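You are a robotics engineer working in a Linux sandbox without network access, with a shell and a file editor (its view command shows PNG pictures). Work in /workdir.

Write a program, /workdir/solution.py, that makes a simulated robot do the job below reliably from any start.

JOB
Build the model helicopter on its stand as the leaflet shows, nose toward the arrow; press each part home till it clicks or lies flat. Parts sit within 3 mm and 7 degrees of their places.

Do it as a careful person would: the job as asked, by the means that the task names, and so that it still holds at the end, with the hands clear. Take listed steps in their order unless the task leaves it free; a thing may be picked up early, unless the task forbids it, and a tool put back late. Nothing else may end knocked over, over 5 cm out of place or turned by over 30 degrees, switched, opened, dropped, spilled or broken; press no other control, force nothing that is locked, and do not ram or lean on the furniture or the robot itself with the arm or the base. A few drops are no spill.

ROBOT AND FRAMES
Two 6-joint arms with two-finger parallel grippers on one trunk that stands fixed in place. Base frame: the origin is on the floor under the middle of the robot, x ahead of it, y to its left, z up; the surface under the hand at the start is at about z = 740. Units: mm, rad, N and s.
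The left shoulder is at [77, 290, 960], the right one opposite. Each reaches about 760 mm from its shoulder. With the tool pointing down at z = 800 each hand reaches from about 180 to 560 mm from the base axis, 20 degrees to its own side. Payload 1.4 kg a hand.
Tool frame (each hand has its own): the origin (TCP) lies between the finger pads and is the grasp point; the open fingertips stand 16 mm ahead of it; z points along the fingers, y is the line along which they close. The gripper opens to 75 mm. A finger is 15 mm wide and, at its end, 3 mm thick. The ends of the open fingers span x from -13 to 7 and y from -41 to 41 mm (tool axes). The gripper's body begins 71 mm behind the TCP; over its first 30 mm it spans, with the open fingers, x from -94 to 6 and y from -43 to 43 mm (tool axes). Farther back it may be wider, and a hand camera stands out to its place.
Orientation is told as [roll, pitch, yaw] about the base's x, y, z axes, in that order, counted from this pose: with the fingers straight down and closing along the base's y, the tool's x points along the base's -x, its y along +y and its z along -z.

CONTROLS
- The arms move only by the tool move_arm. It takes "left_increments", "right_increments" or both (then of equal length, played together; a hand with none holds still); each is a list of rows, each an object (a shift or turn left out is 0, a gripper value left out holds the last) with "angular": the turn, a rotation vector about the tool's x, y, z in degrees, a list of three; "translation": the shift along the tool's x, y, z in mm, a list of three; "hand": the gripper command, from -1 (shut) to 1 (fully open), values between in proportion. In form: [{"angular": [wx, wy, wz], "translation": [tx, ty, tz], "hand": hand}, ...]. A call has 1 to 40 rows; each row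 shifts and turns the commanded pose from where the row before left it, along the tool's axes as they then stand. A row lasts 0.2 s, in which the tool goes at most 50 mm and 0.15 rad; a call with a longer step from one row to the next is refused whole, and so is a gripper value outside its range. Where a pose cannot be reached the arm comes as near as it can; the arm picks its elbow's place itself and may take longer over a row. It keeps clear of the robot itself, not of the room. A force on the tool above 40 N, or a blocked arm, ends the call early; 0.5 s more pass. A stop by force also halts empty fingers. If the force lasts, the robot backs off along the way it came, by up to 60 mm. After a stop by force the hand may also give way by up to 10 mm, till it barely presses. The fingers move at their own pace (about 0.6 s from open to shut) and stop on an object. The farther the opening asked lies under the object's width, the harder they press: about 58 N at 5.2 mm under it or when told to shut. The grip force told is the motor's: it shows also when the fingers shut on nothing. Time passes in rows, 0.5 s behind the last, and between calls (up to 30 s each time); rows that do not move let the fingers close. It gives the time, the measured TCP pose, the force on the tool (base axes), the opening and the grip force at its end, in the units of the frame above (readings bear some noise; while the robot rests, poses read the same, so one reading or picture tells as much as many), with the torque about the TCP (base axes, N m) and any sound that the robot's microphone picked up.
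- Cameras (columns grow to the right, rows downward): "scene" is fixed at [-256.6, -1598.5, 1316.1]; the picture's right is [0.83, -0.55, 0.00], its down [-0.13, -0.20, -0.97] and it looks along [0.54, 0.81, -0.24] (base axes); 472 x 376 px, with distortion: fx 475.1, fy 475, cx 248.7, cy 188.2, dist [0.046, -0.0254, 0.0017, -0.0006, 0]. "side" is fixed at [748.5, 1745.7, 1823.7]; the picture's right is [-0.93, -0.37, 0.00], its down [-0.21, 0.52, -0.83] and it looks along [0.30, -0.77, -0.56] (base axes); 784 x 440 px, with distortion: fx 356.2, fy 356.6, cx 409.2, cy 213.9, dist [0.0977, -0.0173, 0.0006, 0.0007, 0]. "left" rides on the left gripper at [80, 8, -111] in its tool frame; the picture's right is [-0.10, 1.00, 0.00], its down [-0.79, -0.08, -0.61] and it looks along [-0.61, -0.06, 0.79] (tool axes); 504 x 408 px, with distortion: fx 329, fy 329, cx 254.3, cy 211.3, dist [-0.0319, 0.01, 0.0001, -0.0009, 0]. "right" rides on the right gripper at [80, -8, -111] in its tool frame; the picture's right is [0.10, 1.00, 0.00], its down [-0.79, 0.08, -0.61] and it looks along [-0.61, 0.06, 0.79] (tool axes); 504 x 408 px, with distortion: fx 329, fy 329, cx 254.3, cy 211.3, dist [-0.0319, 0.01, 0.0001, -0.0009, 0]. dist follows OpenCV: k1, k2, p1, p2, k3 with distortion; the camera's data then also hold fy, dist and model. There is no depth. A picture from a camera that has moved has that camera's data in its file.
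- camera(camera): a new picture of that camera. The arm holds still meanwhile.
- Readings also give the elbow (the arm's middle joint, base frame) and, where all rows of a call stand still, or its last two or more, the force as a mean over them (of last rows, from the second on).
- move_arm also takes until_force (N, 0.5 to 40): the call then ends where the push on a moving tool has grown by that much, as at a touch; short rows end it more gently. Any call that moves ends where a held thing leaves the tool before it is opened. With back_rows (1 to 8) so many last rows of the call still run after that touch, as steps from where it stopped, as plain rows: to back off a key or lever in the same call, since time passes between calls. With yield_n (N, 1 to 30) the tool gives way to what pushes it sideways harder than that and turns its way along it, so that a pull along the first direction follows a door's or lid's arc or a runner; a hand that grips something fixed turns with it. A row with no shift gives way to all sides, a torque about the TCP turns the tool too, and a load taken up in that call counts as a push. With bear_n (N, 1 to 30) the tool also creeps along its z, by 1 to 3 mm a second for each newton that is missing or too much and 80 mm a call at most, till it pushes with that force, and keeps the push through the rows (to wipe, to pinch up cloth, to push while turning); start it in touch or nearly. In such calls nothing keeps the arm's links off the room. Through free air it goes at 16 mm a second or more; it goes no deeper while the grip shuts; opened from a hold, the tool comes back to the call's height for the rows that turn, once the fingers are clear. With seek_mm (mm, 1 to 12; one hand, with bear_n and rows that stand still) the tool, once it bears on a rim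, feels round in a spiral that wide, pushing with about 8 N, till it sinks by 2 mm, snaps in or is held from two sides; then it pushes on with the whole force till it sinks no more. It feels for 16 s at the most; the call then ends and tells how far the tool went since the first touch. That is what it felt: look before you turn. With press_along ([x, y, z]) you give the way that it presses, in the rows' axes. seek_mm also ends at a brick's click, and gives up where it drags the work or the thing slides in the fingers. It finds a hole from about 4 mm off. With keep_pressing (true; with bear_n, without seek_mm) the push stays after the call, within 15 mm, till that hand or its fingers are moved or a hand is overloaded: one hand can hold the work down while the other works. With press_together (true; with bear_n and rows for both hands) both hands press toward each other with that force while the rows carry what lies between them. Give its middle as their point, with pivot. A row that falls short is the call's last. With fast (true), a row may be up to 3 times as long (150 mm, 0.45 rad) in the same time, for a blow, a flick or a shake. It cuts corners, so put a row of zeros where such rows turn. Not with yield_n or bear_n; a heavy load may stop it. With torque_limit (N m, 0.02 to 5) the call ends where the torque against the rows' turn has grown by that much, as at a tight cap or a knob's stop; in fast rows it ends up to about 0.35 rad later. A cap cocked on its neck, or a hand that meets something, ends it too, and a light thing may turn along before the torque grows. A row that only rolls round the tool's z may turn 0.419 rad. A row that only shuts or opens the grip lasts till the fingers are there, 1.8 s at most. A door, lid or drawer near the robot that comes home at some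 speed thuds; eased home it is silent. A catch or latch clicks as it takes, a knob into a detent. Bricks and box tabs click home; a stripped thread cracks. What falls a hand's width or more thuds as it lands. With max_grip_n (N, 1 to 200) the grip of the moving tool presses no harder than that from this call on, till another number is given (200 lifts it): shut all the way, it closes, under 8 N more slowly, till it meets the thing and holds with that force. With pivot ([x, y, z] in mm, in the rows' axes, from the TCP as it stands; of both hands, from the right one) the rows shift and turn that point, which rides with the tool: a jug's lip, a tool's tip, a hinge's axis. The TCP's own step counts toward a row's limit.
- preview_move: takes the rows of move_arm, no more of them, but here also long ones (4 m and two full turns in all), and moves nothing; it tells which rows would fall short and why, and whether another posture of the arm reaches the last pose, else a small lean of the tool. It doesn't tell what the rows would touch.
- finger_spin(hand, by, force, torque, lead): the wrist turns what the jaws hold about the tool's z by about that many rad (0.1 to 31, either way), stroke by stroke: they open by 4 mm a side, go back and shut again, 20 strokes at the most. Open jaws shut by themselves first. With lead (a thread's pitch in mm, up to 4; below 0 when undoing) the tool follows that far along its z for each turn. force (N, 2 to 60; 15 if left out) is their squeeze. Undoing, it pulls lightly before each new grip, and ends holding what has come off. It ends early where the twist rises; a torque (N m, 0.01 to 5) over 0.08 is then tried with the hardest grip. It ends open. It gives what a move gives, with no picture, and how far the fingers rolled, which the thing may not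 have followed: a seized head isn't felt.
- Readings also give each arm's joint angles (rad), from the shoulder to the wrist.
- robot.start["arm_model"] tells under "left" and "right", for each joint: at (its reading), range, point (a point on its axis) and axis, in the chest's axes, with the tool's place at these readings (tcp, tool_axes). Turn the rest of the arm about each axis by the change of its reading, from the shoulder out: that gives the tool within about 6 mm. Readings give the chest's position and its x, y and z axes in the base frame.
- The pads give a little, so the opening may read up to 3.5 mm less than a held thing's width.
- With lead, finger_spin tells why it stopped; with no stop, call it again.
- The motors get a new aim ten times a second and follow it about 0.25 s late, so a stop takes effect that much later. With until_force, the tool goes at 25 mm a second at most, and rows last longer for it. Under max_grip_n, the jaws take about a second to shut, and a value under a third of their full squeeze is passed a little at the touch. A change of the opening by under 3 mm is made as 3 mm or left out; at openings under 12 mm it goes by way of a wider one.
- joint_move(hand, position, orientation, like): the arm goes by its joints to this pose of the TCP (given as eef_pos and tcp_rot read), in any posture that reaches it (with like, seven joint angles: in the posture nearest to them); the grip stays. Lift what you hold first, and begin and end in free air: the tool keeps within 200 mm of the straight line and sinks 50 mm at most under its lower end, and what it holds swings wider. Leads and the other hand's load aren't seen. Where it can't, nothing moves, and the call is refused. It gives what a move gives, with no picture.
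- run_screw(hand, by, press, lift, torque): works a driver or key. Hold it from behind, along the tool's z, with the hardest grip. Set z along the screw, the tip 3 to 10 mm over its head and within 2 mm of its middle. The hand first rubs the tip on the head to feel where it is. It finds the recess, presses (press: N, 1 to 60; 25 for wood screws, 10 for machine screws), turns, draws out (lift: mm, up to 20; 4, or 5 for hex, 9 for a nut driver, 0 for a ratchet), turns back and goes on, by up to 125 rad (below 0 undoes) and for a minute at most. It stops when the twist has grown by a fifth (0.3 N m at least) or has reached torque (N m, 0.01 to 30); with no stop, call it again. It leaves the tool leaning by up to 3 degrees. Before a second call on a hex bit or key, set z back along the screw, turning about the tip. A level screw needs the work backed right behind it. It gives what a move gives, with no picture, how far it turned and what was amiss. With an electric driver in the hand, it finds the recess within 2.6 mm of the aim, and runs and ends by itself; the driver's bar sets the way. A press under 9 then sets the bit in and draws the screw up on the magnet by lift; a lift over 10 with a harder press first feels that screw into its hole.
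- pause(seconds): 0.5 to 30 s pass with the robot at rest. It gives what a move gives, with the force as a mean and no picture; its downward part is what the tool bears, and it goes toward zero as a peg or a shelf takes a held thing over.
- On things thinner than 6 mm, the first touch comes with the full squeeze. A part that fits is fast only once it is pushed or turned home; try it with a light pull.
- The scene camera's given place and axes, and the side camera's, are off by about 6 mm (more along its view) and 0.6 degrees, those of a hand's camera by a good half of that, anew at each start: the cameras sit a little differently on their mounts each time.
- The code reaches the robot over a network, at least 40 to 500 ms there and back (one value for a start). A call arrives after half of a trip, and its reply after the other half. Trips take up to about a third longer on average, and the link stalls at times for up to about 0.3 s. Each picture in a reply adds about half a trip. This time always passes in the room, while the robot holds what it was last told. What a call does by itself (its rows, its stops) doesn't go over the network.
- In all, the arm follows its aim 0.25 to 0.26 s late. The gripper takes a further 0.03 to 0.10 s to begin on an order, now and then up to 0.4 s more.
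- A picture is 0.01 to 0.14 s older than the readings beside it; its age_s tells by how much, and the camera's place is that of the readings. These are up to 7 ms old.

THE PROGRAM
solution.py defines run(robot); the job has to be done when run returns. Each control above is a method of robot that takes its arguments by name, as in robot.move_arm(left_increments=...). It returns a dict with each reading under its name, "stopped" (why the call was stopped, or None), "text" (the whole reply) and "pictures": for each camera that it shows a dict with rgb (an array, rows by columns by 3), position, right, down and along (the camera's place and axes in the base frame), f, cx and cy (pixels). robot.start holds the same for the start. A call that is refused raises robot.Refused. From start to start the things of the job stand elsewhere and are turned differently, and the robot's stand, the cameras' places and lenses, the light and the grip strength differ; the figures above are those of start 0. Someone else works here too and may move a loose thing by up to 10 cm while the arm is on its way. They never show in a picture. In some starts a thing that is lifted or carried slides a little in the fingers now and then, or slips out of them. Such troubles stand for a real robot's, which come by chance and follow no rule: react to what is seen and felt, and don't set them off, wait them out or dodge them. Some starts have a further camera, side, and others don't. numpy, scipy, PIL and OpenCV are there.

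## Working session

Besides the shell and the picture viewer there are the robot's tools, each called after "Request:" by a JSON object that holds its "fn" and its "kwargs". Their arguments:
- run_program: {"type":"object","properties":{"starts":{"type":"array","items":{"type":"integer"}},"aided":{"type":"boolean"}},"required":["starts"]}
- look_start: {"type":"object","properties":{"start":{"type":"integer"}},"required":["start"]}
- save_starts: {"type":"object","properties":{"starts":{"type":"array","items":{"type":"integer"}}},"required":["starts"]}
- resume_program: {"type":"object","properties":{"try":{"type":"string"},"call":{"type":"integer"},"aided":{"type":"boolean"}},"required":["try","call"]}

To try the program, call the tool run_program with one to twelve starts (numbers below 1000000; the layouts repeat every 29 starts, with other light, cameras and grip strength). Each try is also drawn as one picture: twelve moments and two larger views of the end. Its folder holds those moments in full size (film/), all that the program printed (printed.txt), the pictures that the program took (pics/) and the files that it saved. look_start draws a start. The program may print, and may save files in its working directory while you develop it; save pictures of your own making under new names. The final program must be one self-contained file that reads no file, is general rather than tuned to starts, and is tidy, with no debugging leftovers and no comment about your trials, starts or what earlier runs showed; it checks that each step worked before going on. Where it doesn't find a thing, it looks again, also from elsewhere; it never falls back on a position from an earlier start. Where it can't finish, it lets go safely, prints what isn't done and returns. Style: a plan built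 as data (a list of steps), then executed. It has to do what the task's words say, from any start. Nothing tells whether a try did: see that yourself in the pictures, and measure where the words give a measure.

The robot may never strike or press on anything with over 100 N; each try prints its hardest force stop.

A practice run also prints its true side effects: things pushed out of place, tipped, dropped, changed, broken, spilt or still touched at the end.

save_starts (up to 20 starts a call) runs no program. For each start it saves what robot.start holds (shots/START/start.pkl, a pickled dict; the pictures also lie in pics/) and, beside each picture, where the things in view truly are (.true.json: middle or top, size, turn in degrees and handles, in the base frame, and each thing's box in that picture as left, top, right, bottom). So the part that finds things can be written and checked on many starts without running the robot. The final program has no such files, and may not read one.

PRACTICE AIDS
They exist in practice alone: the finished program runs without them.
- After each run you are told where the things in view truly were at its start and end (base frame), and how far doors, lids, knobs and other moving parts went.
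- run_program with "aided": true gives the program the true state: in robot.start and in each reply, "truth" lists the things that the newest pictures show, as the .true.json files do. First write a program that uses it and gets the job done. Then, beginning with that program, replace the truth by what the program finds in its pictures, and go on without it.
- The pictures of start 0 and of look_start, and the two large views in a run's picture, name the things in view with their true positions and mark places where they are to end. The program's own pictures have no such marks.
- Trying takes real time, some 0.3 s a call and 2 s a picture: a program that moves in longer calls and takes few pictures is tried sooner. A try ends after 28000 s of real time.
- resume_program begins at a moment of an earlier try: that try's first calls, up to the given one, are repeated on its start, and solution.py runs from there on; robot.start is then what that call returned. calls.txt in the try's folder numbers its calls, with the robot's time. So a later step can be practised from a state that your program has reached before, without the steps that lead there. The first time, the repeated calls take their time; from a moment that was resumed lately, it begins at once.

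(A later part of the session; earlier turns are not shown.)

```bash
cd /workdir; ls; wc -l src/*.py; cat src/a_geometry.py src/b_arm.py
```

```text
an.py
ba.py
build.py
cal0.py
cal_left.npy
cal_right.npy
dev
e1.py
e2.py
e3.py
e4.py
e5.py
e6.py
e7.py
geo.py
info.pkl
kin.py
mdl.py
old
ortho.py
ov.py
pics
runs
shots
solution.py
src
start0
state.pkl
tl.py
v
xlib.py
   229 src/a_geometry.py
    59 src/b_arm.py
   216 src/c_parts.py
   256 src/d_vision.py
    98 src/e_calibration.py
   107 src/f_world.py
   191 src/g_planner.py
   236 src/h_sight.py
   221 src/i_hand.py
    95 src/j_fitting.py
   338 src/k_job.py
    28 src/z_dev.py
  2074 total
from copy import copy
from functools import cache, cached_property
from itertools import product

import cv2
import numpy as np
from scipy import ndimage
from scipy.spatial import ConvexHull
from scipy.spatial.transform import Rotation

import pickle, time  # DEV
np.set_printoptions(precision=1, suppress=True, linewidth=220)  # DEV
EVENTS, CLOCK, QUIET, OUT = [], [0.0], [False], [None]  # DEV
def log(*a):  # DEV
    if not QUIET[0]: print("%5.0f" % CLOCK[0], *[round(float(x), 2) if isinstance(x, (float, np.floating)) else x for x in a], flush=True, file=OUT[0])  # DEV
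def record(tag, picture, kind=None, *a):  # DEV
    EVENTS.append((tag, getattr(picture, "number", None), kind and kind.name, [(x.T, x.quality, x.seen, x.guess) if hasattr(x, "quality") else x for x in a]))  # DEV
# ---------------------------------------------------------------- geometry (mm, rad)

TABLE = 740.0
UP = np.array([0.0, 0.0, 1.0])
DEG = np.pi / 180


def rx(a):
    c, s = np.cos(a), np.sin(a)
    return np.array([[1, 0, 0], [0, c, -s], [0, s, c]])


def ry(a):
    c, s = np.cos(a), np.sin(a)
    return np.array([[c, 0, s], [0, 1, 0], [-s, 0, c]])


def rz(a):
    c, s = np.cos(a), np.sin(a)
    return np.array([[c, -s, 0], [s, c, 0], [0, 0, 1]])


def pose(R=None, p=(0, 0, 0)):
    T = np.eye(4)
    if R is not None:
        T[:3, :3] = R
    T[:3, 3] = p
    return T


def shift(x, y, z):
    return pose(p=(x, y, z))


def lifted(T, height):
    return shift(0, 0, height) @ T


def backed(tool, rise):
    """Tool poses raised along a way that draws the open fingers straight off what lies between them."""
    way, raised = UP - tool[..., 2:3, 1] * tool[..., :3, 1], np.array(tool)
    raised[..., :3, 3] += rise * way / way[..., 2:]
    return raised


def inv(T):
    return pose(T[:3, :3].T, -T[:3, :3].T @ T[:3, 3])


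def move(T, points):
    return np.asarray(points, float) @ T[:3, :3].T + T[:3, 3]


def norm(v):
    return np.linalg.norm(v, axis=-1)


def unit(v):
    return np.asarray(v, float) / np.maximum(norm(v)[..., None], 1e-12)


def ramp(x, low, high):
    return np.clip((x - low) / (high - low), 0, 1)


def twist(x):
    """Pose from a rotation vector x[:3] and a shift x[3:]."""
    return pose(cv2.Rodrigues(np.array(x[:3], float))[0], x[3:])


def untwist(T):
    return np.r_[Rotation.from_matrix(T[:3, :3]).as_rotvec(), T[:3, 3]]


def adjoint(T):
    """Carries a small twist from the frame T into the frame that T is given in."""
    A = np.zeros((6, 6))
    A[:3, :3] = A[3:, 3:] = T[:3, :3]
    A[3:, :3] = np.cross(T[:3, 3], T[:3, :3].T).T
    return A


def carry(T, cov):
    return adjoint(T) @ cov @ adjoint(T).T


def spread(turn, travel):
    """Covariance of a twist from its deviations in degrees and mm, each one number or three."""
    return np.diag(np.r_[np.ones(3) * turn * DEG, np.ones(3) * travel] ** 2)


def box(x0, x1, y0, y1, z0, z1):
    return np.array([[x, y, z] for x in (x0, x1) for y in (y0, y1) for z in (z0, z1)], float)


def rounded(corners, r):
    """A box with its edges rounded off."""
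    outward = np.sign(corners - corners.mean(0))
    ways = unit([way for way in product(range(4), repeat=3) if sum(way) == 3])
    return (corners[:, None] + r * outward[:, None] * (ways - 1)).reshape(-1, 3)


def drum(r, z0, z1, x=0.0, sides=24):
    a = np.arange(sides) * 2 * np.pi / sides
    r *= 1.5 - 0.5 * np.cos(np.pi / sides)
    return np.array([[x + r * np.cos(b), r * np.sin(b), z] for b in a for z in (z0, z1)])


def rod(a, b, r):
    w = unit(np.subtract(b, a))
    u = unit(np.cross(w, UP))
    return a + drum(r, 0, norm(np.subtract(b, a)), sides=12) @ np.array([u, np.cross(w, u), w])


def plate(corners, thickness):
    return np.vstack([np.add(corners, 0.5 * s * np.array(thickness)) for s in (-1, 1)])


class Shape:
    """A rigid thing made of convex solids, each given as its corners and its colour."""

    def __init__(self, solids, step=1.5):
        self.pieces = list(solids)
        self.vertices = np.vstack([corners for corners, _ in self.pieces])
        self.solids, self.views, edges, first = [], {}, [], 0
        for corners, _ in self.pieces:
            hull = ConvexHull(corners)
            planes = hull.equations[np.unique(hull.equations.round(4), axis=0, return_index=True)[1]]
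            middle = (corners.min(0) + corners.max(0)) / 2
            self.solids.append((planes, middle, norm(corners - middle).max()))
            for f, (triangle, neighbours) in enumerate(zip(hull.simplices + first, hull.neighbors)):
                for k, g in enumerate(neighbours):
                    n, m = hull.equations[f, :3], hull.equations[g, :3]
                    if g > f and n @ m < 0.9999:
                        edges.append((triangle[k - 1], triangle[k - 2], n, m))
            first += len(corners)
        a, b, n, m = (np.array(column) for column in zip(*edges))
        along = self.vertices[b] - self.vertices[a]
        count = np.maximum(1, np.round(norm(along) / step)).astype(int)
        e = np.repeat(np.arange(len(a)), count)
        share = np.concatenate([(np.arange(c) + 0.5) / c for c in count])[:, None]
        self.point = self.vertices[a[e]] + share * along[e]
        self.tangent, self.length = unit(along[e]), (norm(along) / count)[e]
        self.faces, self.sharp = (n[e], m[e]), (n * m).sum(1)[e] < 0.75
        self.middle = (self.vertices.min(0) + self.vertices.max(0)) / 2
        self.radius = norm(self.vertices - self.middle).max()
        probes = np.vstack([self.vertices, self.point])
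        self.probes = probes[np.unique(np.round(probes / 2.5), axis=0, return_index=True)[1]]

    def undersides(self):
        """The directions that can point down when the shape rests on a table."""
        middles = [corners.mean(0) for corners, _ in self.pieces]
        corners = self.vertices - np.average(middles, 0, [ConvexHull(corners).volume for corners, _ in self.pieces])
        rocks = 0.1 * unit([way for way in product((0, -1, 1), repeat=3)])
        downs = np.unique(ConvexHull(corners).equations[:, :3].round(3), axis=0)
        heights = (unit(downs[:, None] + rocks) @ corners.T).max(-1)
        return [unit(downs[i]) for i in heights[:, 0].argsort() if heights[i].min() > heights[i, 0] - 0.08]

    def hit(self, eye, rays, grow=0.0):
        """Where eye + t * ray first enters the shape: t (inf for a miss) and the solid's number."""
        best, which, way = np.full(len(rays), np.inf), np.full(len(rays), -1), unit(rays)
        for index, (planes, middle, radius) in enumerate(self.solids):
            to = middle - eye
            near = np.flatnonzero(to @ to - (way @ to) ** 2 < (radius + 2 * abs(grow)) ** 2)
            if len(near):
                rate = rays[near] @ planes[:, :3].T
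                t = (grow - planes[:, 3] - planes[:, :3] @ eye) / np.where(np.abs(rate) < 1e-9, 1e-9, rate)
                enter, leave = np.where(rate < 0, t, -np.inf).max(1), np.where(rate >= 0, t, np.inf).min(1)
                good = (enter < leave) & (enter > 0) & (enter < best[near])
                best[near[good]], which[near[good]] = enter[good], index
        return best, which

    def clearance(self, points, limit=20.0):
        """How far the nearest of these points lies outside the shape (below 0: inside), up to a limit."""
        points = points[norm(points - self.middle) < self.radius + limit]
        for planes, middle, radius in self.solids if len(points) else ():
            near = points[norm(points - middle) < radius + limit]
            if len(near):
                limit = min(limit, (near @ planes[:, :3].T + planes[:, 3]).max(1).min())
        return limit

    def gap(self, other, T, limit):
        """The gap to another shape that has the pose T in this one's frame, up to a limit."""
        if norm(move(T, other.middle) - self.middle) > self.radius + other.radius + limit:
            return limit
        limit = self.clearance(move(T, other.probes), limit)
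        return other.clearance(move(inv(T), self.probes), limit) if limit > 0 else limit

    def looks(self, direction):
        """Sample points that show from this direction, with their colours and weights; None is the surround."""
        key = tuple(np.round(2.6 * unit(direction)))
        if key not in self.views:
            w = unit(key)
            u = unit(np.cross(w, [0.6, 0.7, 0.4]))
            axes = np.array([u, np.cross(w, u)])
            flat = (self.vertices - self.middle) @ axes.T
            pitch = max(0.8, np.sqrt(np.ptp(flat, axis=0).prod()) / 70)
            grid = np.stack(np.meshgrid(*(np.arange(c.min() - 8, c.max() + 8, pitch) for c in flat.T)), -1)
            eye = self.middle + 2000 * w
            rays = self.middle + grid.reshape(-1, 2) @ axes - eye
            t, which = self.hit(eye, rays)
            gap, nearest = ndimage.distance_transform_edt(which.reshape(grid.shape[:2]) < 0, return_indices=True)
            points = eye + t.reshape(gap.shape)[tuple(nearest)].reshape(-1, 1) * rays
            colours = np.array([colour for _, colour in self.pieces] + [None])[which]
            groups = {c: np.flatnonzero(colours == c) for c in dict.fromkeys(colours) if c}
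            weights = {c: np.sqrt(len(k)) for c, k in groups.items()}
            counts = {c: int(np.ceil(90 * weights[c] / sum(weights.values()))) for c in groups}
            groups[None], counts[None] = np.flatnonzero(np.abs(gap.ravel() * pitch - 5) < 2), 50
            dice = np.random.default_rng(0)
            k = np.concatenate([dice.choice(groups[c], counts[c], len(groups[c]) < counts[c]) for c in groups])
            self.views[key] = points[k], colours[k]
        return self.views[key]
from a_geometry import *
# ---------------------------------------------------------------- the arms

SIDE = {"left": 1.0, "right": -1.0}
FINGERS_DOWN = np.diag([-1.0, 1.0, -1.0])
JOINT_LOW = np.array([-2.58, -1.53, 0.35, -1.53, 0.1, -2.05])
JOINT_HIGH = np.array([3.01, 2.05, 3.05, 1.53, 3.0, 2.05])
UPPER_ARM, FOREARM, WRIST, WRIST_TO_TCP = 264.0, np.array([245.0, 0, 60.0]), 74.0, np.array([44.0, 0, 166.3])
CAMERA_MOUNT = {"left": twist([-0.4959, -0.5483, 1.603, 80.1, 8.2, -110.8]),
                "right": twist([-0.5327, -0.4844, 1.4168, 80.4, -7.9, -112.2])}


def shoulder(side):
    return np.array([60.0, 300.0 * SIDE[side], 960.0])


def chain(side, q):
    """The tool's pose, and a point on each joint's axis with that axis."""
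    s = SIDE[side]
    A = rz(-s * q[0])
    B = A @ ry(q[1] + q[2] + q[3] - np.pi)
    C = B @ rx(s * (q[4] - np.pi / 2))
    R = C @ rz(s * q[5]) @ FINGERS_DOWN
    links = [shoulder(side), 20 * A[:, 0], UPPER_ARM * A @ ry(q[1])[:, 2], A @ ry(q[1] + q[2] - np.pi / 2) @ FOREARM,
             -WRIST * B[:, 2], np.zeros(3)]
    points = np.cumsum(links, axis=0)
    axes = np.array([-s * UP, A[:, 1], A[:, 1], A[:, 1], s * B[:, 0], s * C[:, 2]])
    return pose(R, points[-1] + R @ WRIST_TO_TCP), points, axes


def forward(side, q):
    return chain(side, q)[0]


def backward(side, T):
    """Joint angles for tool poses (any number at once), and how far each set is inside its limits."""
    s, R = SIDE[side], T[..., :3, :3]
    x, y, z = np.moveaxis(T[..., :3, 3] - R @ WRIST_TO_TCP - shoulder(side), -1, 0)
    a = np.arctan2(y, x)
    M = R @ FINGERS_DOWN
    ahead, aside = (np.cos(a)[..., None] * M[..., 0, :] + np.sin(a)[..., None] * M[..., 1, :],
                    np.cos(a)[..., None] * M[..., 1, :] - np.sin(a)[..., None] * M[..., 0, :])
    b = np.arctan2(ahead[..., 2], M[..., 2, 2])
    r, z, fore = np.hypot(x, y) - 20 + WRIST * np.sin(b), z + WRIST * np.cos(b), norm(FOREARM)
    k = (r * r + z * z - UPPER_ARM ** 2 - fore ** 2) / (2 * UPPER_ARM * fore)
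    bend = np.arccos(np.clip(k, -1, 1))
    q2 = np.arctan2(r, z) - np.arctan2(fore * np.sin(bend), UPPER_ARM + fore * np.cos(bend))
    q3 = bend + np.arctan2(FOREARM[2], FOREARM[0])
    q = np.stack([-s * a, q2, q3, b + np.pi - q2 - q3, np.pi / 2 - s * np.arcsin(np.clip(aside[..., 2], -1, 1)),
                  s * np.arctan2(aside[..., 0], aside[..., 1])], -1)
    return q, np.minimum(np.minimum(q - JOINT_LOW, JOINT_HIGH - q).min(-1), 2 * (0.97 - k))


def weight_on_joints(q):
    """The arm's own weight on each joint, in proportion."""
    _, upper, fore, hand, lean, _ = np.moveaxis(q, -1, 0)
    hand = upper + fore + hand - np.pi
    fore = np.cos(upper + fore - np.pi / 2 - 0.24) - 0.3 * np.sin(hand)
    return np.stack([0 * fore, np.sin(upper) + 0.6 * fore, fore, -np.sin(hand), -np.cos(hand) * np.cos(lean), 0 * fore], -1)
```

```bash
cd /workdir; cat src/c_parts.py src/f_world.py
```

```text
from b_arm import *
# ---------------------------------------------------------------- the gripper and the kit

FINGER = [[(5.3, 0, 16), (5.3, 2.8, 16), (-5.6, 0, 16), (-5.6, 2.2, 16), (5.4, 7.6, -11.1), (5.4, 1, -11.1),
           (-18, 0, 2.2), (-44.8, 0, -40)],
          [(5.4, 7.6, -11.1), (5.4, 1, -11.1), (5.5, 22.8, -48), (5.5, 4, -48), (-42.8, 0.5, -40)]]
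FINGER_BASE = box(-62, 6, 0, 23, -72, -46)
HOUSING = [box(-94, 6, -45, 45, -175, -71),
           np.array([(x, y, z) for x, z in ((62, -123), (96, -97), (111, -116), (77, -143)) for y in (-30, 30)], float),
           box(-80, 77, -25, 25, -150, -123), box(-85, -3, -40, 40, -270, -175)]


def both_fingers(solids, opening):
    return [(np.add(corners, (0, opening / 2, 0)) * (1, side, 1), "dark") for corners in solids for side in (-1, 1)]


@cache
def fingers(opening):
    return Shape(both_fingers(FINGER, opening))


@cache
def gripper(opening):
    return Shape(both_fingers(FINGER + [FINGER_BASE], opening) + [(corners, "dark") for corners in HOUSING], 4.0)


def placed(x, y, turn, rest):
    return pose(rz(turn), (x, y, 0)) @ rest


class Kind:
    """A kind of thing: its shape (z up as built, nose toward -x), the ways it can lie and the ways to grip it.

    folds: how many turns about z leave it the same. lies: its rotations as it usually rests on the table.
    pinches: (middle, width, frames whose y is the closing line, cost, whether it can be fitted from that grip).
    """

    def __init__(self, name, solids, folds=1, pinches=(), lies=(np.eye(3),)):
        self.name, self.shape, self.folds = name, Shape(solids), folds
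        self.turns = np.array([pose(rz(2 * np.pi * i / folds)) for i in range(folds)])
        self.rests = [self.resting(R) for R in lies]
        self.grips = [(pose(A, middle) @ pose(ry(lean) @ FINGERS_DOWN) @ shift(0, 0, -depth), width,
                       cost + 0.12 * (depth - 5), fits)
                      for middle, width, frames, cost, fits in pinches for A in frames for depth in (5, 8.5, 12)
                      for lean in np.arange(-150, 151, 5) * DEG]

    def resting(self, R):
        """The pose on the table with this rotation, and the turn after which it looks the same again."""
        period = 1 if abs(R[2, 2]) < 0.99 else (self.folds < ROUND) / self.folds
        return pose(R, (0, 0, TABLE - (self.shape.vertices @ R[2]).min())), 2 * np.pi * period

    @cached_property
    def any_rests(self):
        """The usual rests and those in which it may end after a fall."""
        rests = list(self.rests)
        for down in self.shape.undersides():
            if all((self.turns[:, :3, :3] @ down @ -rest[2, :3]).max() < 0.93 for rest, _ in rests):
                rests.append(self.resting(Rotation.align_vectors([-UP], [down])[0].as_matrix()))
        return rests

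    def nearest(self, T, other):
        """Of the poses that look the same as T, the one that is turned most like the other."""
        turn = inv(T) @ other
        angle = np.arctan2(turn[1, 0] - turn[0, 1], turn[0, 0] + turn[1, 1])
        pitch = 2 * np.pi / self.folds
        return T @ pose(rz(angle if self.folds == ROUND else pitch * np.round(angle / pitch)))

    def offset(self, T, other):
        """The turn and the shift, in the frame of T, that bring a thing to the other pose."""
        return untwist(inv(T) @ self.nearest(other, T))

    def alike(self, T, other):
        offset = self.offset(T, other)
        return norm(offset[:3]) < 0.3 and norm(offset[3:]) < 9


def headings(*degrees):
    return [rz(a * DEG) for a in degrees]


def stand_solids():
    solids = [(box(-68.2, -46.1, 2.9, 9.3, 10, 12), "gold"),
              (plate([(-68.2, 15, 11), (-68.2, -2.7, 11), (-85.9, 6.1, 11)], (0, 0, 2)), "gold"),
              (box(-89.7, 89.7, -51.7, 51.7, 2.7, 11.95), "slate"), (box(-70, 70, -32, 32, 0, 2.7), "dark")]
    for y in (-34, 34):
        for s in (-1, 1):
            solids += [(box(-15.7, 15.7, y + 4.15 * s, y + 7.5 * s, 11.95, 19), "dark"),
                       (box(57.1 * s, 61.8 * s, y - 5.7, y + 5.7, 11.95, 17.1), "dark")]
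    return solids


def gear_solids():
    solids = [box(-37.9, 37.9, -14.8, 14.8, 19, 27.7)]
    for s in (-1, 1):
        solids += [rod((-55, 34 * s, 3), (55, 34 * s, 3), 2.85), drum(2.8, 27.7, 33.2, 28 * s)]
        for x in (-30, 30):
            solids += [rod((x, 34 * s, 3), (x, 27.4 * s, 17), 2.1), rod((x, 27.4 * s, 17), (x, 14 * s, 22.4), 2.1)]
    return [(corners, "light") for corners in solids]


def frame_solids():
    solids = [(corners, "dark") for corners in (box(-94.8, -41.2, -20, 20, 7.9, 12.6), box(-107, -41.2, -23.3, 23.3, 0, 7.9),
                                                box(-41.2, 107, -16, 16, 0, 7.9), box(-91.6, -44.3, -12.9, 12.9, 7.9, 12.65))]
    for x, outer, inner, top in ((-24, 12.7, 9.7, 16.2), (34, 12.7, 9.7, 16.2), (5, 6.9, 3.2, 35.6)):
        solids += [(drum(outer, 7.9, top, x), "light"), (drum(inner, 7.9, top + 0.05, x), "dark")]
    for x, half, top in ((65.1, 14.4, 12.5), (93.7, 11.4, 15.5)):
        solids += [(box(x - 11.45, x + 11.45, -half, half, 7.9, top), "light"),
                   (box(x - 8.5, x + 8.5, 3 - half, half - 3, 7.9, top + 0.05), "dark")]
    return solids


def tail_solids():
    fins = [plate([(88.2, 0, 23.6), (x, 0, z), (x + 9.5, 0, z), (108, 0, 23.6)], (0, 1.4, 0)) for x, z in ((107, 49.9), (100.4, 0))]
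    wing = plate([(x, y, 27.6) for x, y in ((62.3, 0), (76.2, 20), (83.3, 20), (83.3, -20), (76.2, -20))], (0, 0, 1.4))
    return [(box(-8, 8, -7.5, 7.5, 0, 31.4), "dark"), (rod((8, 0, 23.6), (122.2, 0, 23.6), 2.67), "light")] + [
        (corners, "red") for corners in fins + [wing]]


def canopy_solids():
    ribs = np.array([(-46.5, 3.1, 3.8), (-39, 10.9, 13.5), (-26, 18.5, 23.8), (-9, 23.3, 33.5), (8, 23.3, 40.3),
                     (25, 23.3, 43.2), (46.5, 23.3, 43.2)])

    def skin(stations, start, count, proud):
        c, s = np.cos(np.linspace(start, np.pi - start, count)), np.abs(np.sin(np.linspace(start, np.pi - start, count)))
        return np.vstack([np.c_[np.full(count, x), (np.interp(x, *ribs.T[:2]) + proud) * np.sign(c) * np.abs(c) ** 0.64,
                                (np.interp(x, *ribs.T[::2]) + proud) * s ** 0.64] for x in stations])

    return [(skin(ribs[:, 0], 0, 15, 0), "red"), (skin((-19.4, -9, 8, 21.6), 0.63, 11, 0.3), "dark")]


def rotor_solids(colour, pitch):
    outline = [(x, side * half + sweep, 10.7 + pitch * side * half)
               for x, half, sweep in ((7.5, 3.5, 0), (35, 10.7, 0), (134, 6.7, 6.3)) for side in (-1, 1)]
    return [(drum(8.8, 0, 13.6), colour), (drum(3, 1, 13.65), "dark")] + [
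        (plate(np.array(outline) * (s, s, 1), (0, 0, 1.4)), colour) for s in (-1, 1)]


def flybar_solids():
    return [(drum(7.7, 0, 17.4), "light")] + [
        solid for s in (-1, 1) for solid in ((rod((7 * s, 0, 13), (58.2 * s, 0, 13), 0.9), "light"),
                                             (rod((58.2 * s, 0, 13), (72 * s, 0, 13), 3.3), "dark"))]


def sleeve(colour, radius, height):
    return [(drum(radius, 0, height), colour), (drum(3.2, 1, height + 0.05), "dark")]


ROUND = 24
ACROSS, EITHER_WAY = headings(0), headings(0, 180)
HUB_GRIPS = [(headings(a, -a) if a else ACROSS, (a / 35) ** 2) for a in (0, 12, 24)]
ROTOR_GRIPS = [((0, 0, 9.5), 17.6, frames, cost, True) for frames, cost in HUB_GRIPS] + [
    ((x, (x - 35) / 15.7, 11), 21.4 - (x - 40) / 12.4, EITHER_WAY, 1.5 + x / 50, False) for x in (55, 90)]
STAND = Kind("stand", stand_solids())
BLOCK = Kind("shaft block", [(box(-24.8, 24.8, -19.8, 19.8, 0, 29.7), "brown"), (drum(3.6, 1, 29.75), "dark")], 2)
GEAR = Kind("landing gear", gear_solids(), 2, [((x, 0, 24), 29.6, ACROSS, abs(x) / 20, True) for x in (-12, 0, 12)])
FRAME = Kind("frame", frame_solids(), 1, [((-3, 0, 6.5), 32, EITHER_WAY, 0, True),
                                          ((5, 0, 30), 13.8, headings(*range(0, 360, 30)), 1.5, True)])
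MOTOR = Kind("motor", [(drum(9.05, 3.1, 25.8), "light"), (drum(9.0, 0, 3.1), "dark"), (drum(4.0, 29.5, 35), "gold")], ROUND,
             [((0, 0, z), 18, ACROSS, abs(z - 16) / 12, True) for z in (15, 18, 21)], (ry(90 * DEG), np.eye(3)))
RECEIVER = Kind("receiver", [(box(-7.75, 7.75, -10.75, 10.75, 0, 17.7), "green"), (box(-4.2, 4.2, -5.2, 5.2, 10, 17.75), "dark")], 2,
                [((0, 0, 14), 21.5, ACROSS, 0, True), ((0, 0, 14), 15.5, headings(90), 0, True)])
BATTERY = Kind("battery", [(rounded(box(-23, 23, -12, 12, 0, 18), 2), "blue")], 2,
               [((0, 0, 14), 23, ACROSS, 0, True), ((0, 0, 14), 45, headings(90), 0.7, True)])
SHAFT = Kind("main shaft", [(drum(23.1, 24.2, 28.6), "light"), (drum(2.7, 0, 107), "light"), (drum(6.7, 28.6, 40), "light")], ROUND,
             [((0, 0, 38), 13.4, ACROSS, 0, True)] + [((0, 0, z), 5.4, ACROSS, z / 80, True) for z in (50, 65, 85)], (ry(105 * DEG),))
TAIL = Kind("tail boom", tail_solids(), 1, [((0, 0, 24), 15, EITHER_WAY, 0, True)] + [
    ((x, 0, 23.6), 5.3, [rx(a * DEG) @ A for a in (-55, -45, -35, 0, 35, 45, 55) for A in EITHER_WAY], 1, False) for x in (28, 44)],
    (np.eye(3), ry(-8.3 * DEG) @ rx(90 * DEG), ry(-8.3 * DEG) @ rx(-90 * DEG)))
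CANOPY = Kind("canopy", canopy_solids(), 1, [((x, 0, 17), 46.4, EITHER_WAY, abs(x - 12) / 20, True) for x in (6, 20)])
SWASHPLATE = Kind("swashplate", sleeve("blue", 12.4, 11.8), ROUND, [((0, 0, 9), 24.8, ACROSS, 0, True)])
LOWER_ROTOR = Kind("lower rotor", rotor_solids("dark", 0.12), 2, ROTOR_GRIPS)
SPACER = Kind("spacer", sleeve("gold", 7.4, 17.5), ROUND, [((0, 0, 13), 14.8, ACROSS, 0, True)])
UPPER_ROTOR = Kind("upper rotor", rotor_solids("red", -0.12), 2, ROTOR_GRIPS)
FLYBAR = Kind("flybar", flybar_solids(), 2, [((0, 0, 13), 15.3, frames, cost, True) for frames, cost in HUB_GRIPS])
IN_BLOCK = shift(0, 0, 5.8)
BLOCK_WITH_SHAFT = Kind("shaft in its block", BLOCK.shape.pieces + [(move(IN_BLOCK, c), colour) for c, colour in SHAFT.shape.pieces], 2)


class Step:
    """A part, the part it goes on, its seat there, how far above the seat the two first meet, and whether it clicks."""

    def __init__(self, kind, host, seat, entry, clicks, turn=0):
        self.kind, self.host, self.entry, self.clicks = kind, host, entry, clicks
        self.seat = pose(rz(turn * DEG), seat)


PLAN = [
    Step(GEAR, STAND, (0, 0, 12), entry=7, clicks=True),
    Step(FRAME, GEAR, (-5, 0, 28), entry=6, clicks=True),
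    Step(MOTOR, FRAME, (-24, 0, 8), entry=9.5, clicks=True),
    Step(MOTOR, FRAME, (34, 0, 8), entry=9.5, clicks=True),
    Step(RECEIVER, FRAME, (65.1, 0, 8), entry=5, clicks=True),
    Step(BATTERY, FRAME, (-68, 0, 8), entry=5, clicks=False),
    Step(SHAFT, FRAME, (5, 0, 12), entry=24, clicks=True),
    Step(CANOPY, FRAME, (-87.5, 0, 8), entry=18, clicks=True),
    Step(TAIL, FRAME, (93.7, 0, 8), entry=8, clicks=True),
    Step(SWASHPLATE, SHAFT, (0, 0, 40), entry=67, clicks=False),
    Step(LOWER_ROTOR, SHAFT, (0, 0, 52), entry=55, clicks=False, turn=61),
    Step(SPACER, SHAFT, (0, 0, 66), entry=41, clicks=False),
    Step(UPPER_ROTOR, SHAFT, (0, 0, 84), entry=23, clicks=False, turn=-28),
    Step(FLYBAR, SHAFT, (0, 0, 98), entry=9, clicks=True),
]
SPINNING = (LOWER_ROTOR, UPPER_ROTOR, FLYBAR)


def place_on_stand(step):
    host = next((other for other in PLAN if other.kind is step.host), None)
    return place_on_stand(host) @ step.seat if host else step.seat


@cache
def model_after(count):
    """The stand with the parts of so many steps as one thing: without those that spin, and the most striking first."""
    parts = [(STAND, np.eye(4))] + [(step.kind, place_on_stand(step)) for step in PLAN[:count] if step.kind not in SPINNING]
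    parts.sort(key=lambda part: part[0] is not CANOPY)
    return Kind("model%d" % count, [(move(T, corners), colour) for kind, T in parts for corners, colour in kind.shape.pieces])
from e_calibration import *
# ---------------------------------------------------------------- what is on the table

CELL = 5.0
GRID = np.stack(np.meshgrid(np.arange(100, 950, CELL), np.arange(-800, 800, CELL), indexing="ij"), -1)


def on_grid(field, points):
    cells = np.clip(np.round((points[..., :2] - GRID[0, 0]) / CELL).astype(int), 0, np.array(field.shape) - 1)
    return field[cells[..., 0], cells[..., 1]]


class Thing(Landmark):
    """A thing at rest; sunk: how deep it sits in or on another; later: the cost of fetching it when its turn comes."""

    def __init__(self, kind, T, sunk=0.0):
        super().__init__(T)
        self.kind, self.sunk, self.later = kind, sunk, None


class Fitted:
    """A part of the model, which goes where the stand goes."""

    def __init__(self, step, stand):
        self.kind, self.place, self.stand = step.kind, place_on_stand(step), stand

    @property
    def T(self):
        return self.stand.T @ self.place


class World:
    """The things in view, the model as far as it is built, and the ground that other things take up."""

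    def __init__(self):
        self.cal, self.things, self.stand, self.fitted = Calibration(), [], None, []
        self.room, self.safe_height = np.full(GRID.shape[:2], 100.0), TABLE + 140
        self.clicks, self.mishaps, self.illusions = 0, [], []

    def model(self):
        return [self.stand] + self.fitted

    def set_stand(self, stand):
        self.things = [stand] + self.fitted + [thing for thing in self.things if thing not in self.model() + [stand]]
        self.stand, stand.kind = stand, STAND
        for part in self.fitted:
            part.stand = stand

    def seat(self, step):
        return self.stand.T @ place_on_stand(step)

    def loose(self, kind):
        return [thing for thing in self.things if thing.kind is kind and thing not in self.fitted]

    def steps_before(self, step):
        return PLAN[len(self.fitted):PLAN.index(step)]

    def build(self, step):
        self.fitted.append(Fitted(step, self.stand))
        self.things.append(self.fitted[-1])

    def after(self, steps, spare=None, keep=False):
        """The world as it will be after these steps, or (keep) with their parts also where they lie now."""
        later = copy(self)
        later.things, later.fitted = list(self.things), list(self.fitted)
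        for step in steps:
            for used in [thing for thing in later.loose(step.kind) if thing is not spare and not keep][:1]:
                later.things.remove(used)
            later.build(step)
        return later

    def gap(self, shape, T, limit, ignore=None):
        """The gap between a shape at pose T and the things, up to a limit."""
        for thing in self.things:
            if thing is not ignore and limit > 0:
                limit = thing.kind.shape.gap(shape, inv(thing.T) @ T, limit)
        return limit

    def crowding(self, points):
        """The cost of sets of points for being near the robot's own body, or over ground that is not bare table."""
        inside = np.maximum(0, 12 - on_grid(self.room, points).min(-1))
        body = np.maximum(0, np.minimum(150 - points[..., 0], 1010 - points[..., 2]).max(-1))
        return (inside / 22) ** 2 + (body / 12) ** 2

    def strain(self, side, *tools):
        """The cost of tool poses for being near the arm's limits, the worst of the sets given."""
        room = self.cal.reading(side, np.array(tools))[1].min(0)
        return np.where(room > 0.02, 2 * ramp(room, 0.3, 0) ** 2, np.inf)

    def free_rests(self, kind, lies, ignore):
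        """Poses at which a part could be put down with room round it: some for each rest and turn."""
        taken = self.room <= 0
        for thing in self.things:
            if thing is not ignore:
                cells = np.round((move(thing.T, thing.kind.shape.probes)[:, :2] - GRID[0, 0]) / CELL).astype(np.int32)
                taken |= cv2.fillConvexPoly(np.zeros(taken.shape, np.uint8), cv2.convexHull(cells[:, ::-1].copy()), 1) > 0
        free = ndimage.distance_transform_edt(~taken & (GRID[..., 0] > 200)) * CELL
        spots, rests = GRID[30:85:4, 70:251:4].reshape(-1, 2), []
        for rest, period in lies:
            for turn in np.arange(0, max(period, 0.01), 30 * DEG):
                outline = move(placed(0, 0, turn, rest), kind.shape.probes[::7])[:, :2]
                around = on_grid(free, spots[:, None] + outline).min(1)
                for y in (-260, 0, 260):
                    score = np.minimum(around, 60) - norm((spots - (380, y)) * (1, 1.5)) / 7 - 1000 * (around < 18)
                    if score.max() > -100:
                        rests.append(placed(*spots[score.argmax()], turn, rest))
        return rests
```

```bash
cd /workdir; cat src/i_hand.py src/j_fitting.py
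```

```text
from h_sight import *
# ---------------------------------------------------------------- moving a hand

PARKED = np.array([-0.7, -0.3, 2.0, 1.3, np.pi / 2, 0])
GRIP_FORCE = 40
STIFFNESS = np.array([75, 75, 70, 10, 10, 8]) * 1000.0  # N mm / rad, joint by joint


class Trouble(Exception):
    """A move did not go as planned."""


class Dropped(Trouble):
    """The part has left the fingers."""


class Hand:
    def __init__(self, robot, side, world):
        self.robot, self.side, self.world, self.cal = robot, side, world, world.cal
        self.held, self.parked, self.bias = None, False, np.zeros(6)
        self.table = table_colour([robot.start["pictures"][side]["rgb"]])
        self.note(robot.start)
        self.aim = self.q

    def note(self, reply):
        side = self.side
        R = Rotation.from_euler("xyz", reply[side + "_tcp_rot"]).as_matrix() @ FINGERS_DOWN
        self.q = backward(side, pose(R, reply[side + "_eef_pos"]))[0] + self.bias
        self.opening = max(0.0, reply[side + "_gripper_width"])
        self.force = np.array(reply.get(side + "_mean force", reply[side + "_contact_force"]))
        self.stopped, self.short = reply.get("stopped"), "out of reach" in reply["text"]
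        heard = "".join(line for line in reply["text"].splitlines() if line.startswith("heard"))
        self.world.clicks += heard.count("snap") - heard.count("pop")
        CLOCK[0] = reply["time"]  # DEV
        for line in reply["text"].split("\n"):  # DEV
            if line and not line.startswith(("left_", "right_", "left joints", "right joints", "time", "chest", "head", "stops so far")): log("   >", line[:200].split("; the commanded")[0])  # DEV

    @property
    def T(self):
        return self.cal.tool(self.side, self.q)

    def play(self, rows, **options):
        for first in range(0, len(rows), 40):
            self.note(self.robot.move_arm(**{self.side + "_increments": rows[first:first + 40]}, **options))
            if self.held and "left the tool" in (self.stopped or ""):
                raise Dropped()
            if self.stopped or self.short:
                return

    def follow(self, postures, pace=45.0, start=None, wait=2, **options):
        """Goes in straight lines through the poses of these joint readings, by so many mm a row."""
        rows, last = [], forward(self.side, self.q if start is None else start)
        for goal in (forward(self.side, q) for q in postures):
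            way, start = untwist(inv(last) @ goal), last
            count = int(max(norm(way[3:]) / pace, norm(way[:3]) / (0.0031 * pace))) + 1
            for i in range(count):
                step = untwist(inv(last) @ start @ twist(way * (i + 1) / count))
                rows.append({"angular": (step[:3] / DEG).tolist(), "translation": step[3:].tolist()})
                last = last @ twist(step)
        self.parked = False
        self.play(rows + [{}] * wait, **options)
        self.aim = self.q if self.stopped or self.short else postures[-1]

    def posture(self, T):
        return np.clip(self.cal.reading(self.side, T)[0], JOINT_LOW, JOINT_HIGH)

    def line(self, T, pace=12.0, **options):
        self.follow([self.posture(T)], pace, **options)

    def miss(self, T):
        return (T - self.T)[:3, 3]

    def home_in(self, T, across, upright):
        """Corrects for the joints' give until the tool is this near to a pose."""
        for _ in range(5):
            miss = self.miss(T)
            near = norm(miss[:2]) < across and abs(miss[2]) < upright and norm(untwist(inv(self.T) @ T)[:3]) < 0.8 * DEG
            if near or self.force[2] > 5:
                break
            self.line(lifted(T, -0.4 * miss[2]))

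    def reach(self, T):
        """Brings the empty hand down from over a tool pose, in steps; tells whether nothing was in its way."""
        self.home_in(backed(T, HOVER), 1.5, 6)
        for height in (20, 11, 3):
            if self.force[2] < 5:
                self.line(backed(T, height), 5)
        self.home_in(T, 1.2, 1.2)
        log("down", self.miss(T), self.stopped, self.force)  # DEV
        if self.force[2] > 5:
            self.line(backed(self.T, self.force[2] - 2))
        return norm(self.miss(T)) < 4.5

    def bodies(self, q, opening):
        T = self.cal.tool(self.side, q)
        return [(gripper(round(opening)), T)] + ([(self.held.kind.shape, T @ inv(self.held.grip))] if self.held else [])

    def outline(self, q, opening):
        return np.vstack([move(T, shape.vertices) for shape, T in self.bodies(q, opening)])

    def gap(self, q, opening):
        return min(self.world.gap(shape, T, 22) for shape, T in self.bodies(q, opening))

    def raised(self, q, height, inward):
        """A posture like q with everything above a height, drawn toward the shoulder by a share of the rise."""
        T, rise = forward(self.side, q), max(0, height - self.outline(q, self.opening)[:, 2].min())
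        back = unit((shoulder(self.side) - T[:3, 3]) * (1, 1, 0))
        q = backward(self.side, shift(*(rise * (UP + inward * back))) @ T)[0] if rise else q
        return np.clip(q, JOINT_LOW + (0.02, 0.02, 0.12, 0.02, 0.02, 0.02), JOINT_HIGH - 0.02)

    def route(self, goal, opening):
        """Postures from here to a goal by the lowest way that keeps clear of everything."""
        ends = [(forward(self.side, q)[:3, 3], self.gap(q, opening), self.outline(q, opening)[:, 2].min())
                for q in (self.q, goal)]
        crowding = max(self.world.crowding(self.outline(q, opening)) for q in (self.q, goal))
        best = np.inf, []
        for height, inward in product(np.arange(self.world.safe_height, TABLE + 260, 35), (0.1, 0.6, 1.3)):
            corners = [self.q, self.raised(self.q, height, inward), self.raised(goal, height, inward), goal]
            legs = [np.linspace(a, b, int(np.abs((b - a) * (1.6, 1.6, 1.3, 1, 1, 1)).max() / 0.075) + 2)[1:]
                    for a, b in zip(corners, corners[1:])]
            cost = (height - self.world.safe_height) / 400
            for q in np.vstack(legs):
                points, place = self.outline(q, opening), forward(self.side, q)[:3, 3]
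                wanted = min([22] + [there + 0.15 * norm(place - end) - 1.5 for end, there, _ in ends])
                floor = min([self.world.safe_height - 12] + [low + 0.4 * norm((place - end)[:2]) - 4 for end, _, low in ends])
                cost += (max(0, wanted - self.gap(q, opening)) / 3) ** 2 + (max(0, floor - points[:, 2].min()) / 10) ** 2
                cost += 0.2 * max(0, self.world.crowding(points) - crowding)
                if cost > best[0]:
                    break
            best = min(best, (cost, list(np.vstack(legs))), key=lambda option: option[0])
            if best[0] < 0.1 + (height - self.world.safe_height) / 400:
                break
        if best[0] > 1: log("route cost", best[0])  # DEV
        return best[1]

    def travel(self, T, opening=None):
        """Goes through free air to a tool pose; the empty fingers take an opening."""
        goal, opening = self.posture(T), self.opening if self.held or opening is None else opening
        if opening < self.opening - 3:
            self.open(opening)
        for near in (12, 25, 25):
            direct = norm(self.miss(T)) < near and np.abs(goal - self.q).max() < near / 80
            self.follow([goal] if direct else self.route(goal, self.opening), 20 if direct else 45)
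            if self.stopped:
                raise Trouble("the %s hand met something on its way" % self.side)
            if direct or norm(self.miss(T)) < 5:
                break
        else:
            raise Trouble("the %s hand cannot reach its goal" % self.side)
        if opening > self.opening + 3:
            self.open(opening)

    def beside(self, T):
        """A tool pose a little above and beside another, from which the camera sees another background."""
        q = self.posture(T)
        q = self.raised(q, self.outline(q, self.opening)[:, 2].min() + 30, 0.4)
        aside = max((q + (turn, 0, 0, 0, 0, 0) for turn in (-0.05, 0.05)), key=lambda q: self.gap(q, self.opening))
        return self.cal.tool(self.side, aside)

    def widest(self, T):
        """The widest opening, for the best view, that leaves room round the fingers at a tool pose."""
        return next((opening for opening in (75, 55, 40) if self.world.gap(gripper(opening), T, 7) >= 7
                     and hull_points(T, opening)[:, 2].min() > TABLE + 7), None)

    def park(self):
        if not self.parked:
            self.travel(self.cal.tool(self.side, PARKED))
            self.parked = True

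    def open(self, width):
        self.play([{"hand": float(np.clip(width / 37.5 - 1, -1, 1))}])

    def shut(self):
        self.play([{"hand": -1.0}], max_grip_n=GRIP_FORCE)

    def release(self, margin):
        self.held = None
        self.open(self.opening + margin)

    def picture(self):
        """A picture from the hand at rest; the hand's readings are brought into line with the camera's."""
        for _ in range(4):
            data = self.robot.camera(camera=self.side)["pictures"][self.side]
            picture = Picture(data, self.side, self.opening, self.table, self.held)
            if norm((forward(self.side, picture.q) - forward(self.side, self.q - self.bias))[:3, 3]) < 1.8:
                break
            log("moving")  # DEV
            self.note(self.robot.pause(seconds=0.5))
        self.bias, self.aim, self.q = self.bias + picture.q - self.q, self.aim + picture.q - self.q, picture.q
        picture.number = len(SHOTS); SHOTS.append(dict(truth=self.robot.truth, data=data, side=self.side, opening=self.opening, table=self.table, time=CLOCK[0]))  # DEV
        return picture

    def give(self, force):
        """How far the soft joints must be aimed beyond their readings for the held part's foot to push with a force."""
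        T, points, axes = chain(self.side, self.q)
        return np.cross(axes, move(T, inv(self.held.grip)[:3, 3]) - points) @ force / STIFFNESS

    def lower(self, tool, step, force, floor):
        """Goes down toward a tool pose in steps, till the load bears with a force or the hand is this high over the pose."""
        for _ in range(30):
            if self.force[2] > force or -self.miss(tool)[2] < floor:
                break
            level = min(self.cal.tool(self.side, q)[2, 3] for q in (self.q, self.aim)) - step
            self.follow([self.posture(lifted(tool, level - tool[2, 3]))], 3, self.aim)
        self.aim = self.q + self.give(-max(0, self.force[2]) * UP)

    def lean(self, T, force, pace=4.0):
        """Aims at a tool pose and, beyond it, at a push with a force."""
        self.follow([self.posture(T) + self.give(force)], pace, self.aim)

    def bear(self, force):
        """Brings the downward push up to a force."""
        self.follow([self.aim + self.give((self.force[2] - force) * UP)], 5.0, self.aim, 3)

    def relax(self):
        """Brings the arm's aim back to where the tool is, so that it no longer pushes."""
        for _ in range(3):
            self.follow([self.q], 8.0, self.aim)
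            if self.force[2] < 2.5:
                break
SHOTS = []  # DEV
from i_hand import *
# ---------------------------------------------------------------- fitting a part by feel

FLEX = 0.25  # mm that the readings sink for each newton without the part moving
TOUCH, NUDGE = 2.3, 5.0
NEARLY_HOME = 4.7


class Fitting:
    """One try at putting the held part into its seat."""

    def __init__(self, hand, step, seat):
        self.hand, self.step, self.seat, self.tool = hand, step, seat, seat @ hand.held.grip
        self.clicks = hand.world.clicks

    def offset(self):
        return (self.hand.T @ inv(self.hand.held.grip) - self.seat)[:3, 3]

    def height(self):
        return self.offset()[2] + FLEX * max(0, self.hand.force[2])

    def state(self, tag, *a):  # DEV
        x = untwist(inv(self.seat) @ self.hand.T @ inv(self.hand.held.grip))  # DEV
        log(tag, x[:3] / DEG, self.offset(), "h", self.height(), "F", self.hand.force, *a)  # DEV

    def land(self):
        """Lowers the part till it touches, or till it is past the rim and then as far as it slides."""
        hand, entry = self.hand, self.step.entry
        for height in (8, 5, 2.5):
            if hand.force[2] < TOUCH:
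                hand.line(lifted(self.tool, entry + height), 3)
        hand.lower(self.tool, 3, TOUCH, max(entry - 6, 0))
        self.state("land")  # DEV
        if self.height() < entry - 4.5:
            self.slide()

    def slide(self):
        self.hand.lower(self.tool, 5, NUDGE, 0)
        self.state("slide")  # DEV

    def feel(self, reach):
        """Rubs the part lightly to and fro over the rim, in a star; tells whether it has dropped in."""
        hand, rim = self.hand, self.height()
        push, drag, bias = TOUCH, 0.8, np.zeros(3)
        start = np.arctan2(-self.offset()[1], -self.offset()[0])
        for leg in range(14):
            spot = reach * rz(start + leg * 160 * DEG)[:, 0]
            way = unit((spot - self.offset()) * (1, 1, 0))
            hand.lean(shift(*spot) @ lifted(self.tool, rim), drag * way + bias - push * UP)
            self.state("leg", spot[:2], "drag", drag, "push", push)  # DEV
            if self.height() < rim - 2.2:
                return True
            miss = (spot - self.offset()) * (1, 1, 0)
            drag = np.clip(drag + 0.12 * miss @ way, 0, 2.5)
            bias += 0.06 * miss
            push += 0.5 * (TOUCH - hand.force[2])
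        return False

    def home(self):
        return self.hand.world.clicks > self.clicks if self.step.clicks else self.height() < 2.5

    def press(self):
        """Presses harder and harder till the part is home and all that should have clicked has done so."""
        hand, due = self.hand, sum(step.clicks for step in PLAN[:PLAN.index(self.step) + 1])
        for force in (7, 12, 17, 22, 27, 32):
            hand.bear(force)
            self.state("press %d" % force)  # DEV
            if self.home() and hand.world.clicks >= due or self.height() < -4.5:
                break
        hand.relax()
        self.state("relaxed")  # DEV
        return self.home()

    def complete(self, reach):
        """Works the part past each rim that stops it and presses it home; tells whether it can be let go."""
        self.land()
        rim, entry = self.height(), self.step.entry
        if rim < min(NEARLY_HOME, 0.62 * entry):
            return self.press()
        for _ in range(3):
            if not self.feel(reach):
                break
            self.slide()
            if self.height() - max(0, rim - entry) < NEARLY_HOME:
                return self.press()
        if self.height() < entry - 2 and self.height() < NEARLY_HOME + 1.5:
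            return self.press()
        if self.step.host is SHAFT and self.height() < entry - 10:
            self.hand.relax()
            return True
        return False

    def withdraw(self):
        self.hand.relax()
        self.hand.line(lifted(self.tool, self.step.entry + 13), 6)
```

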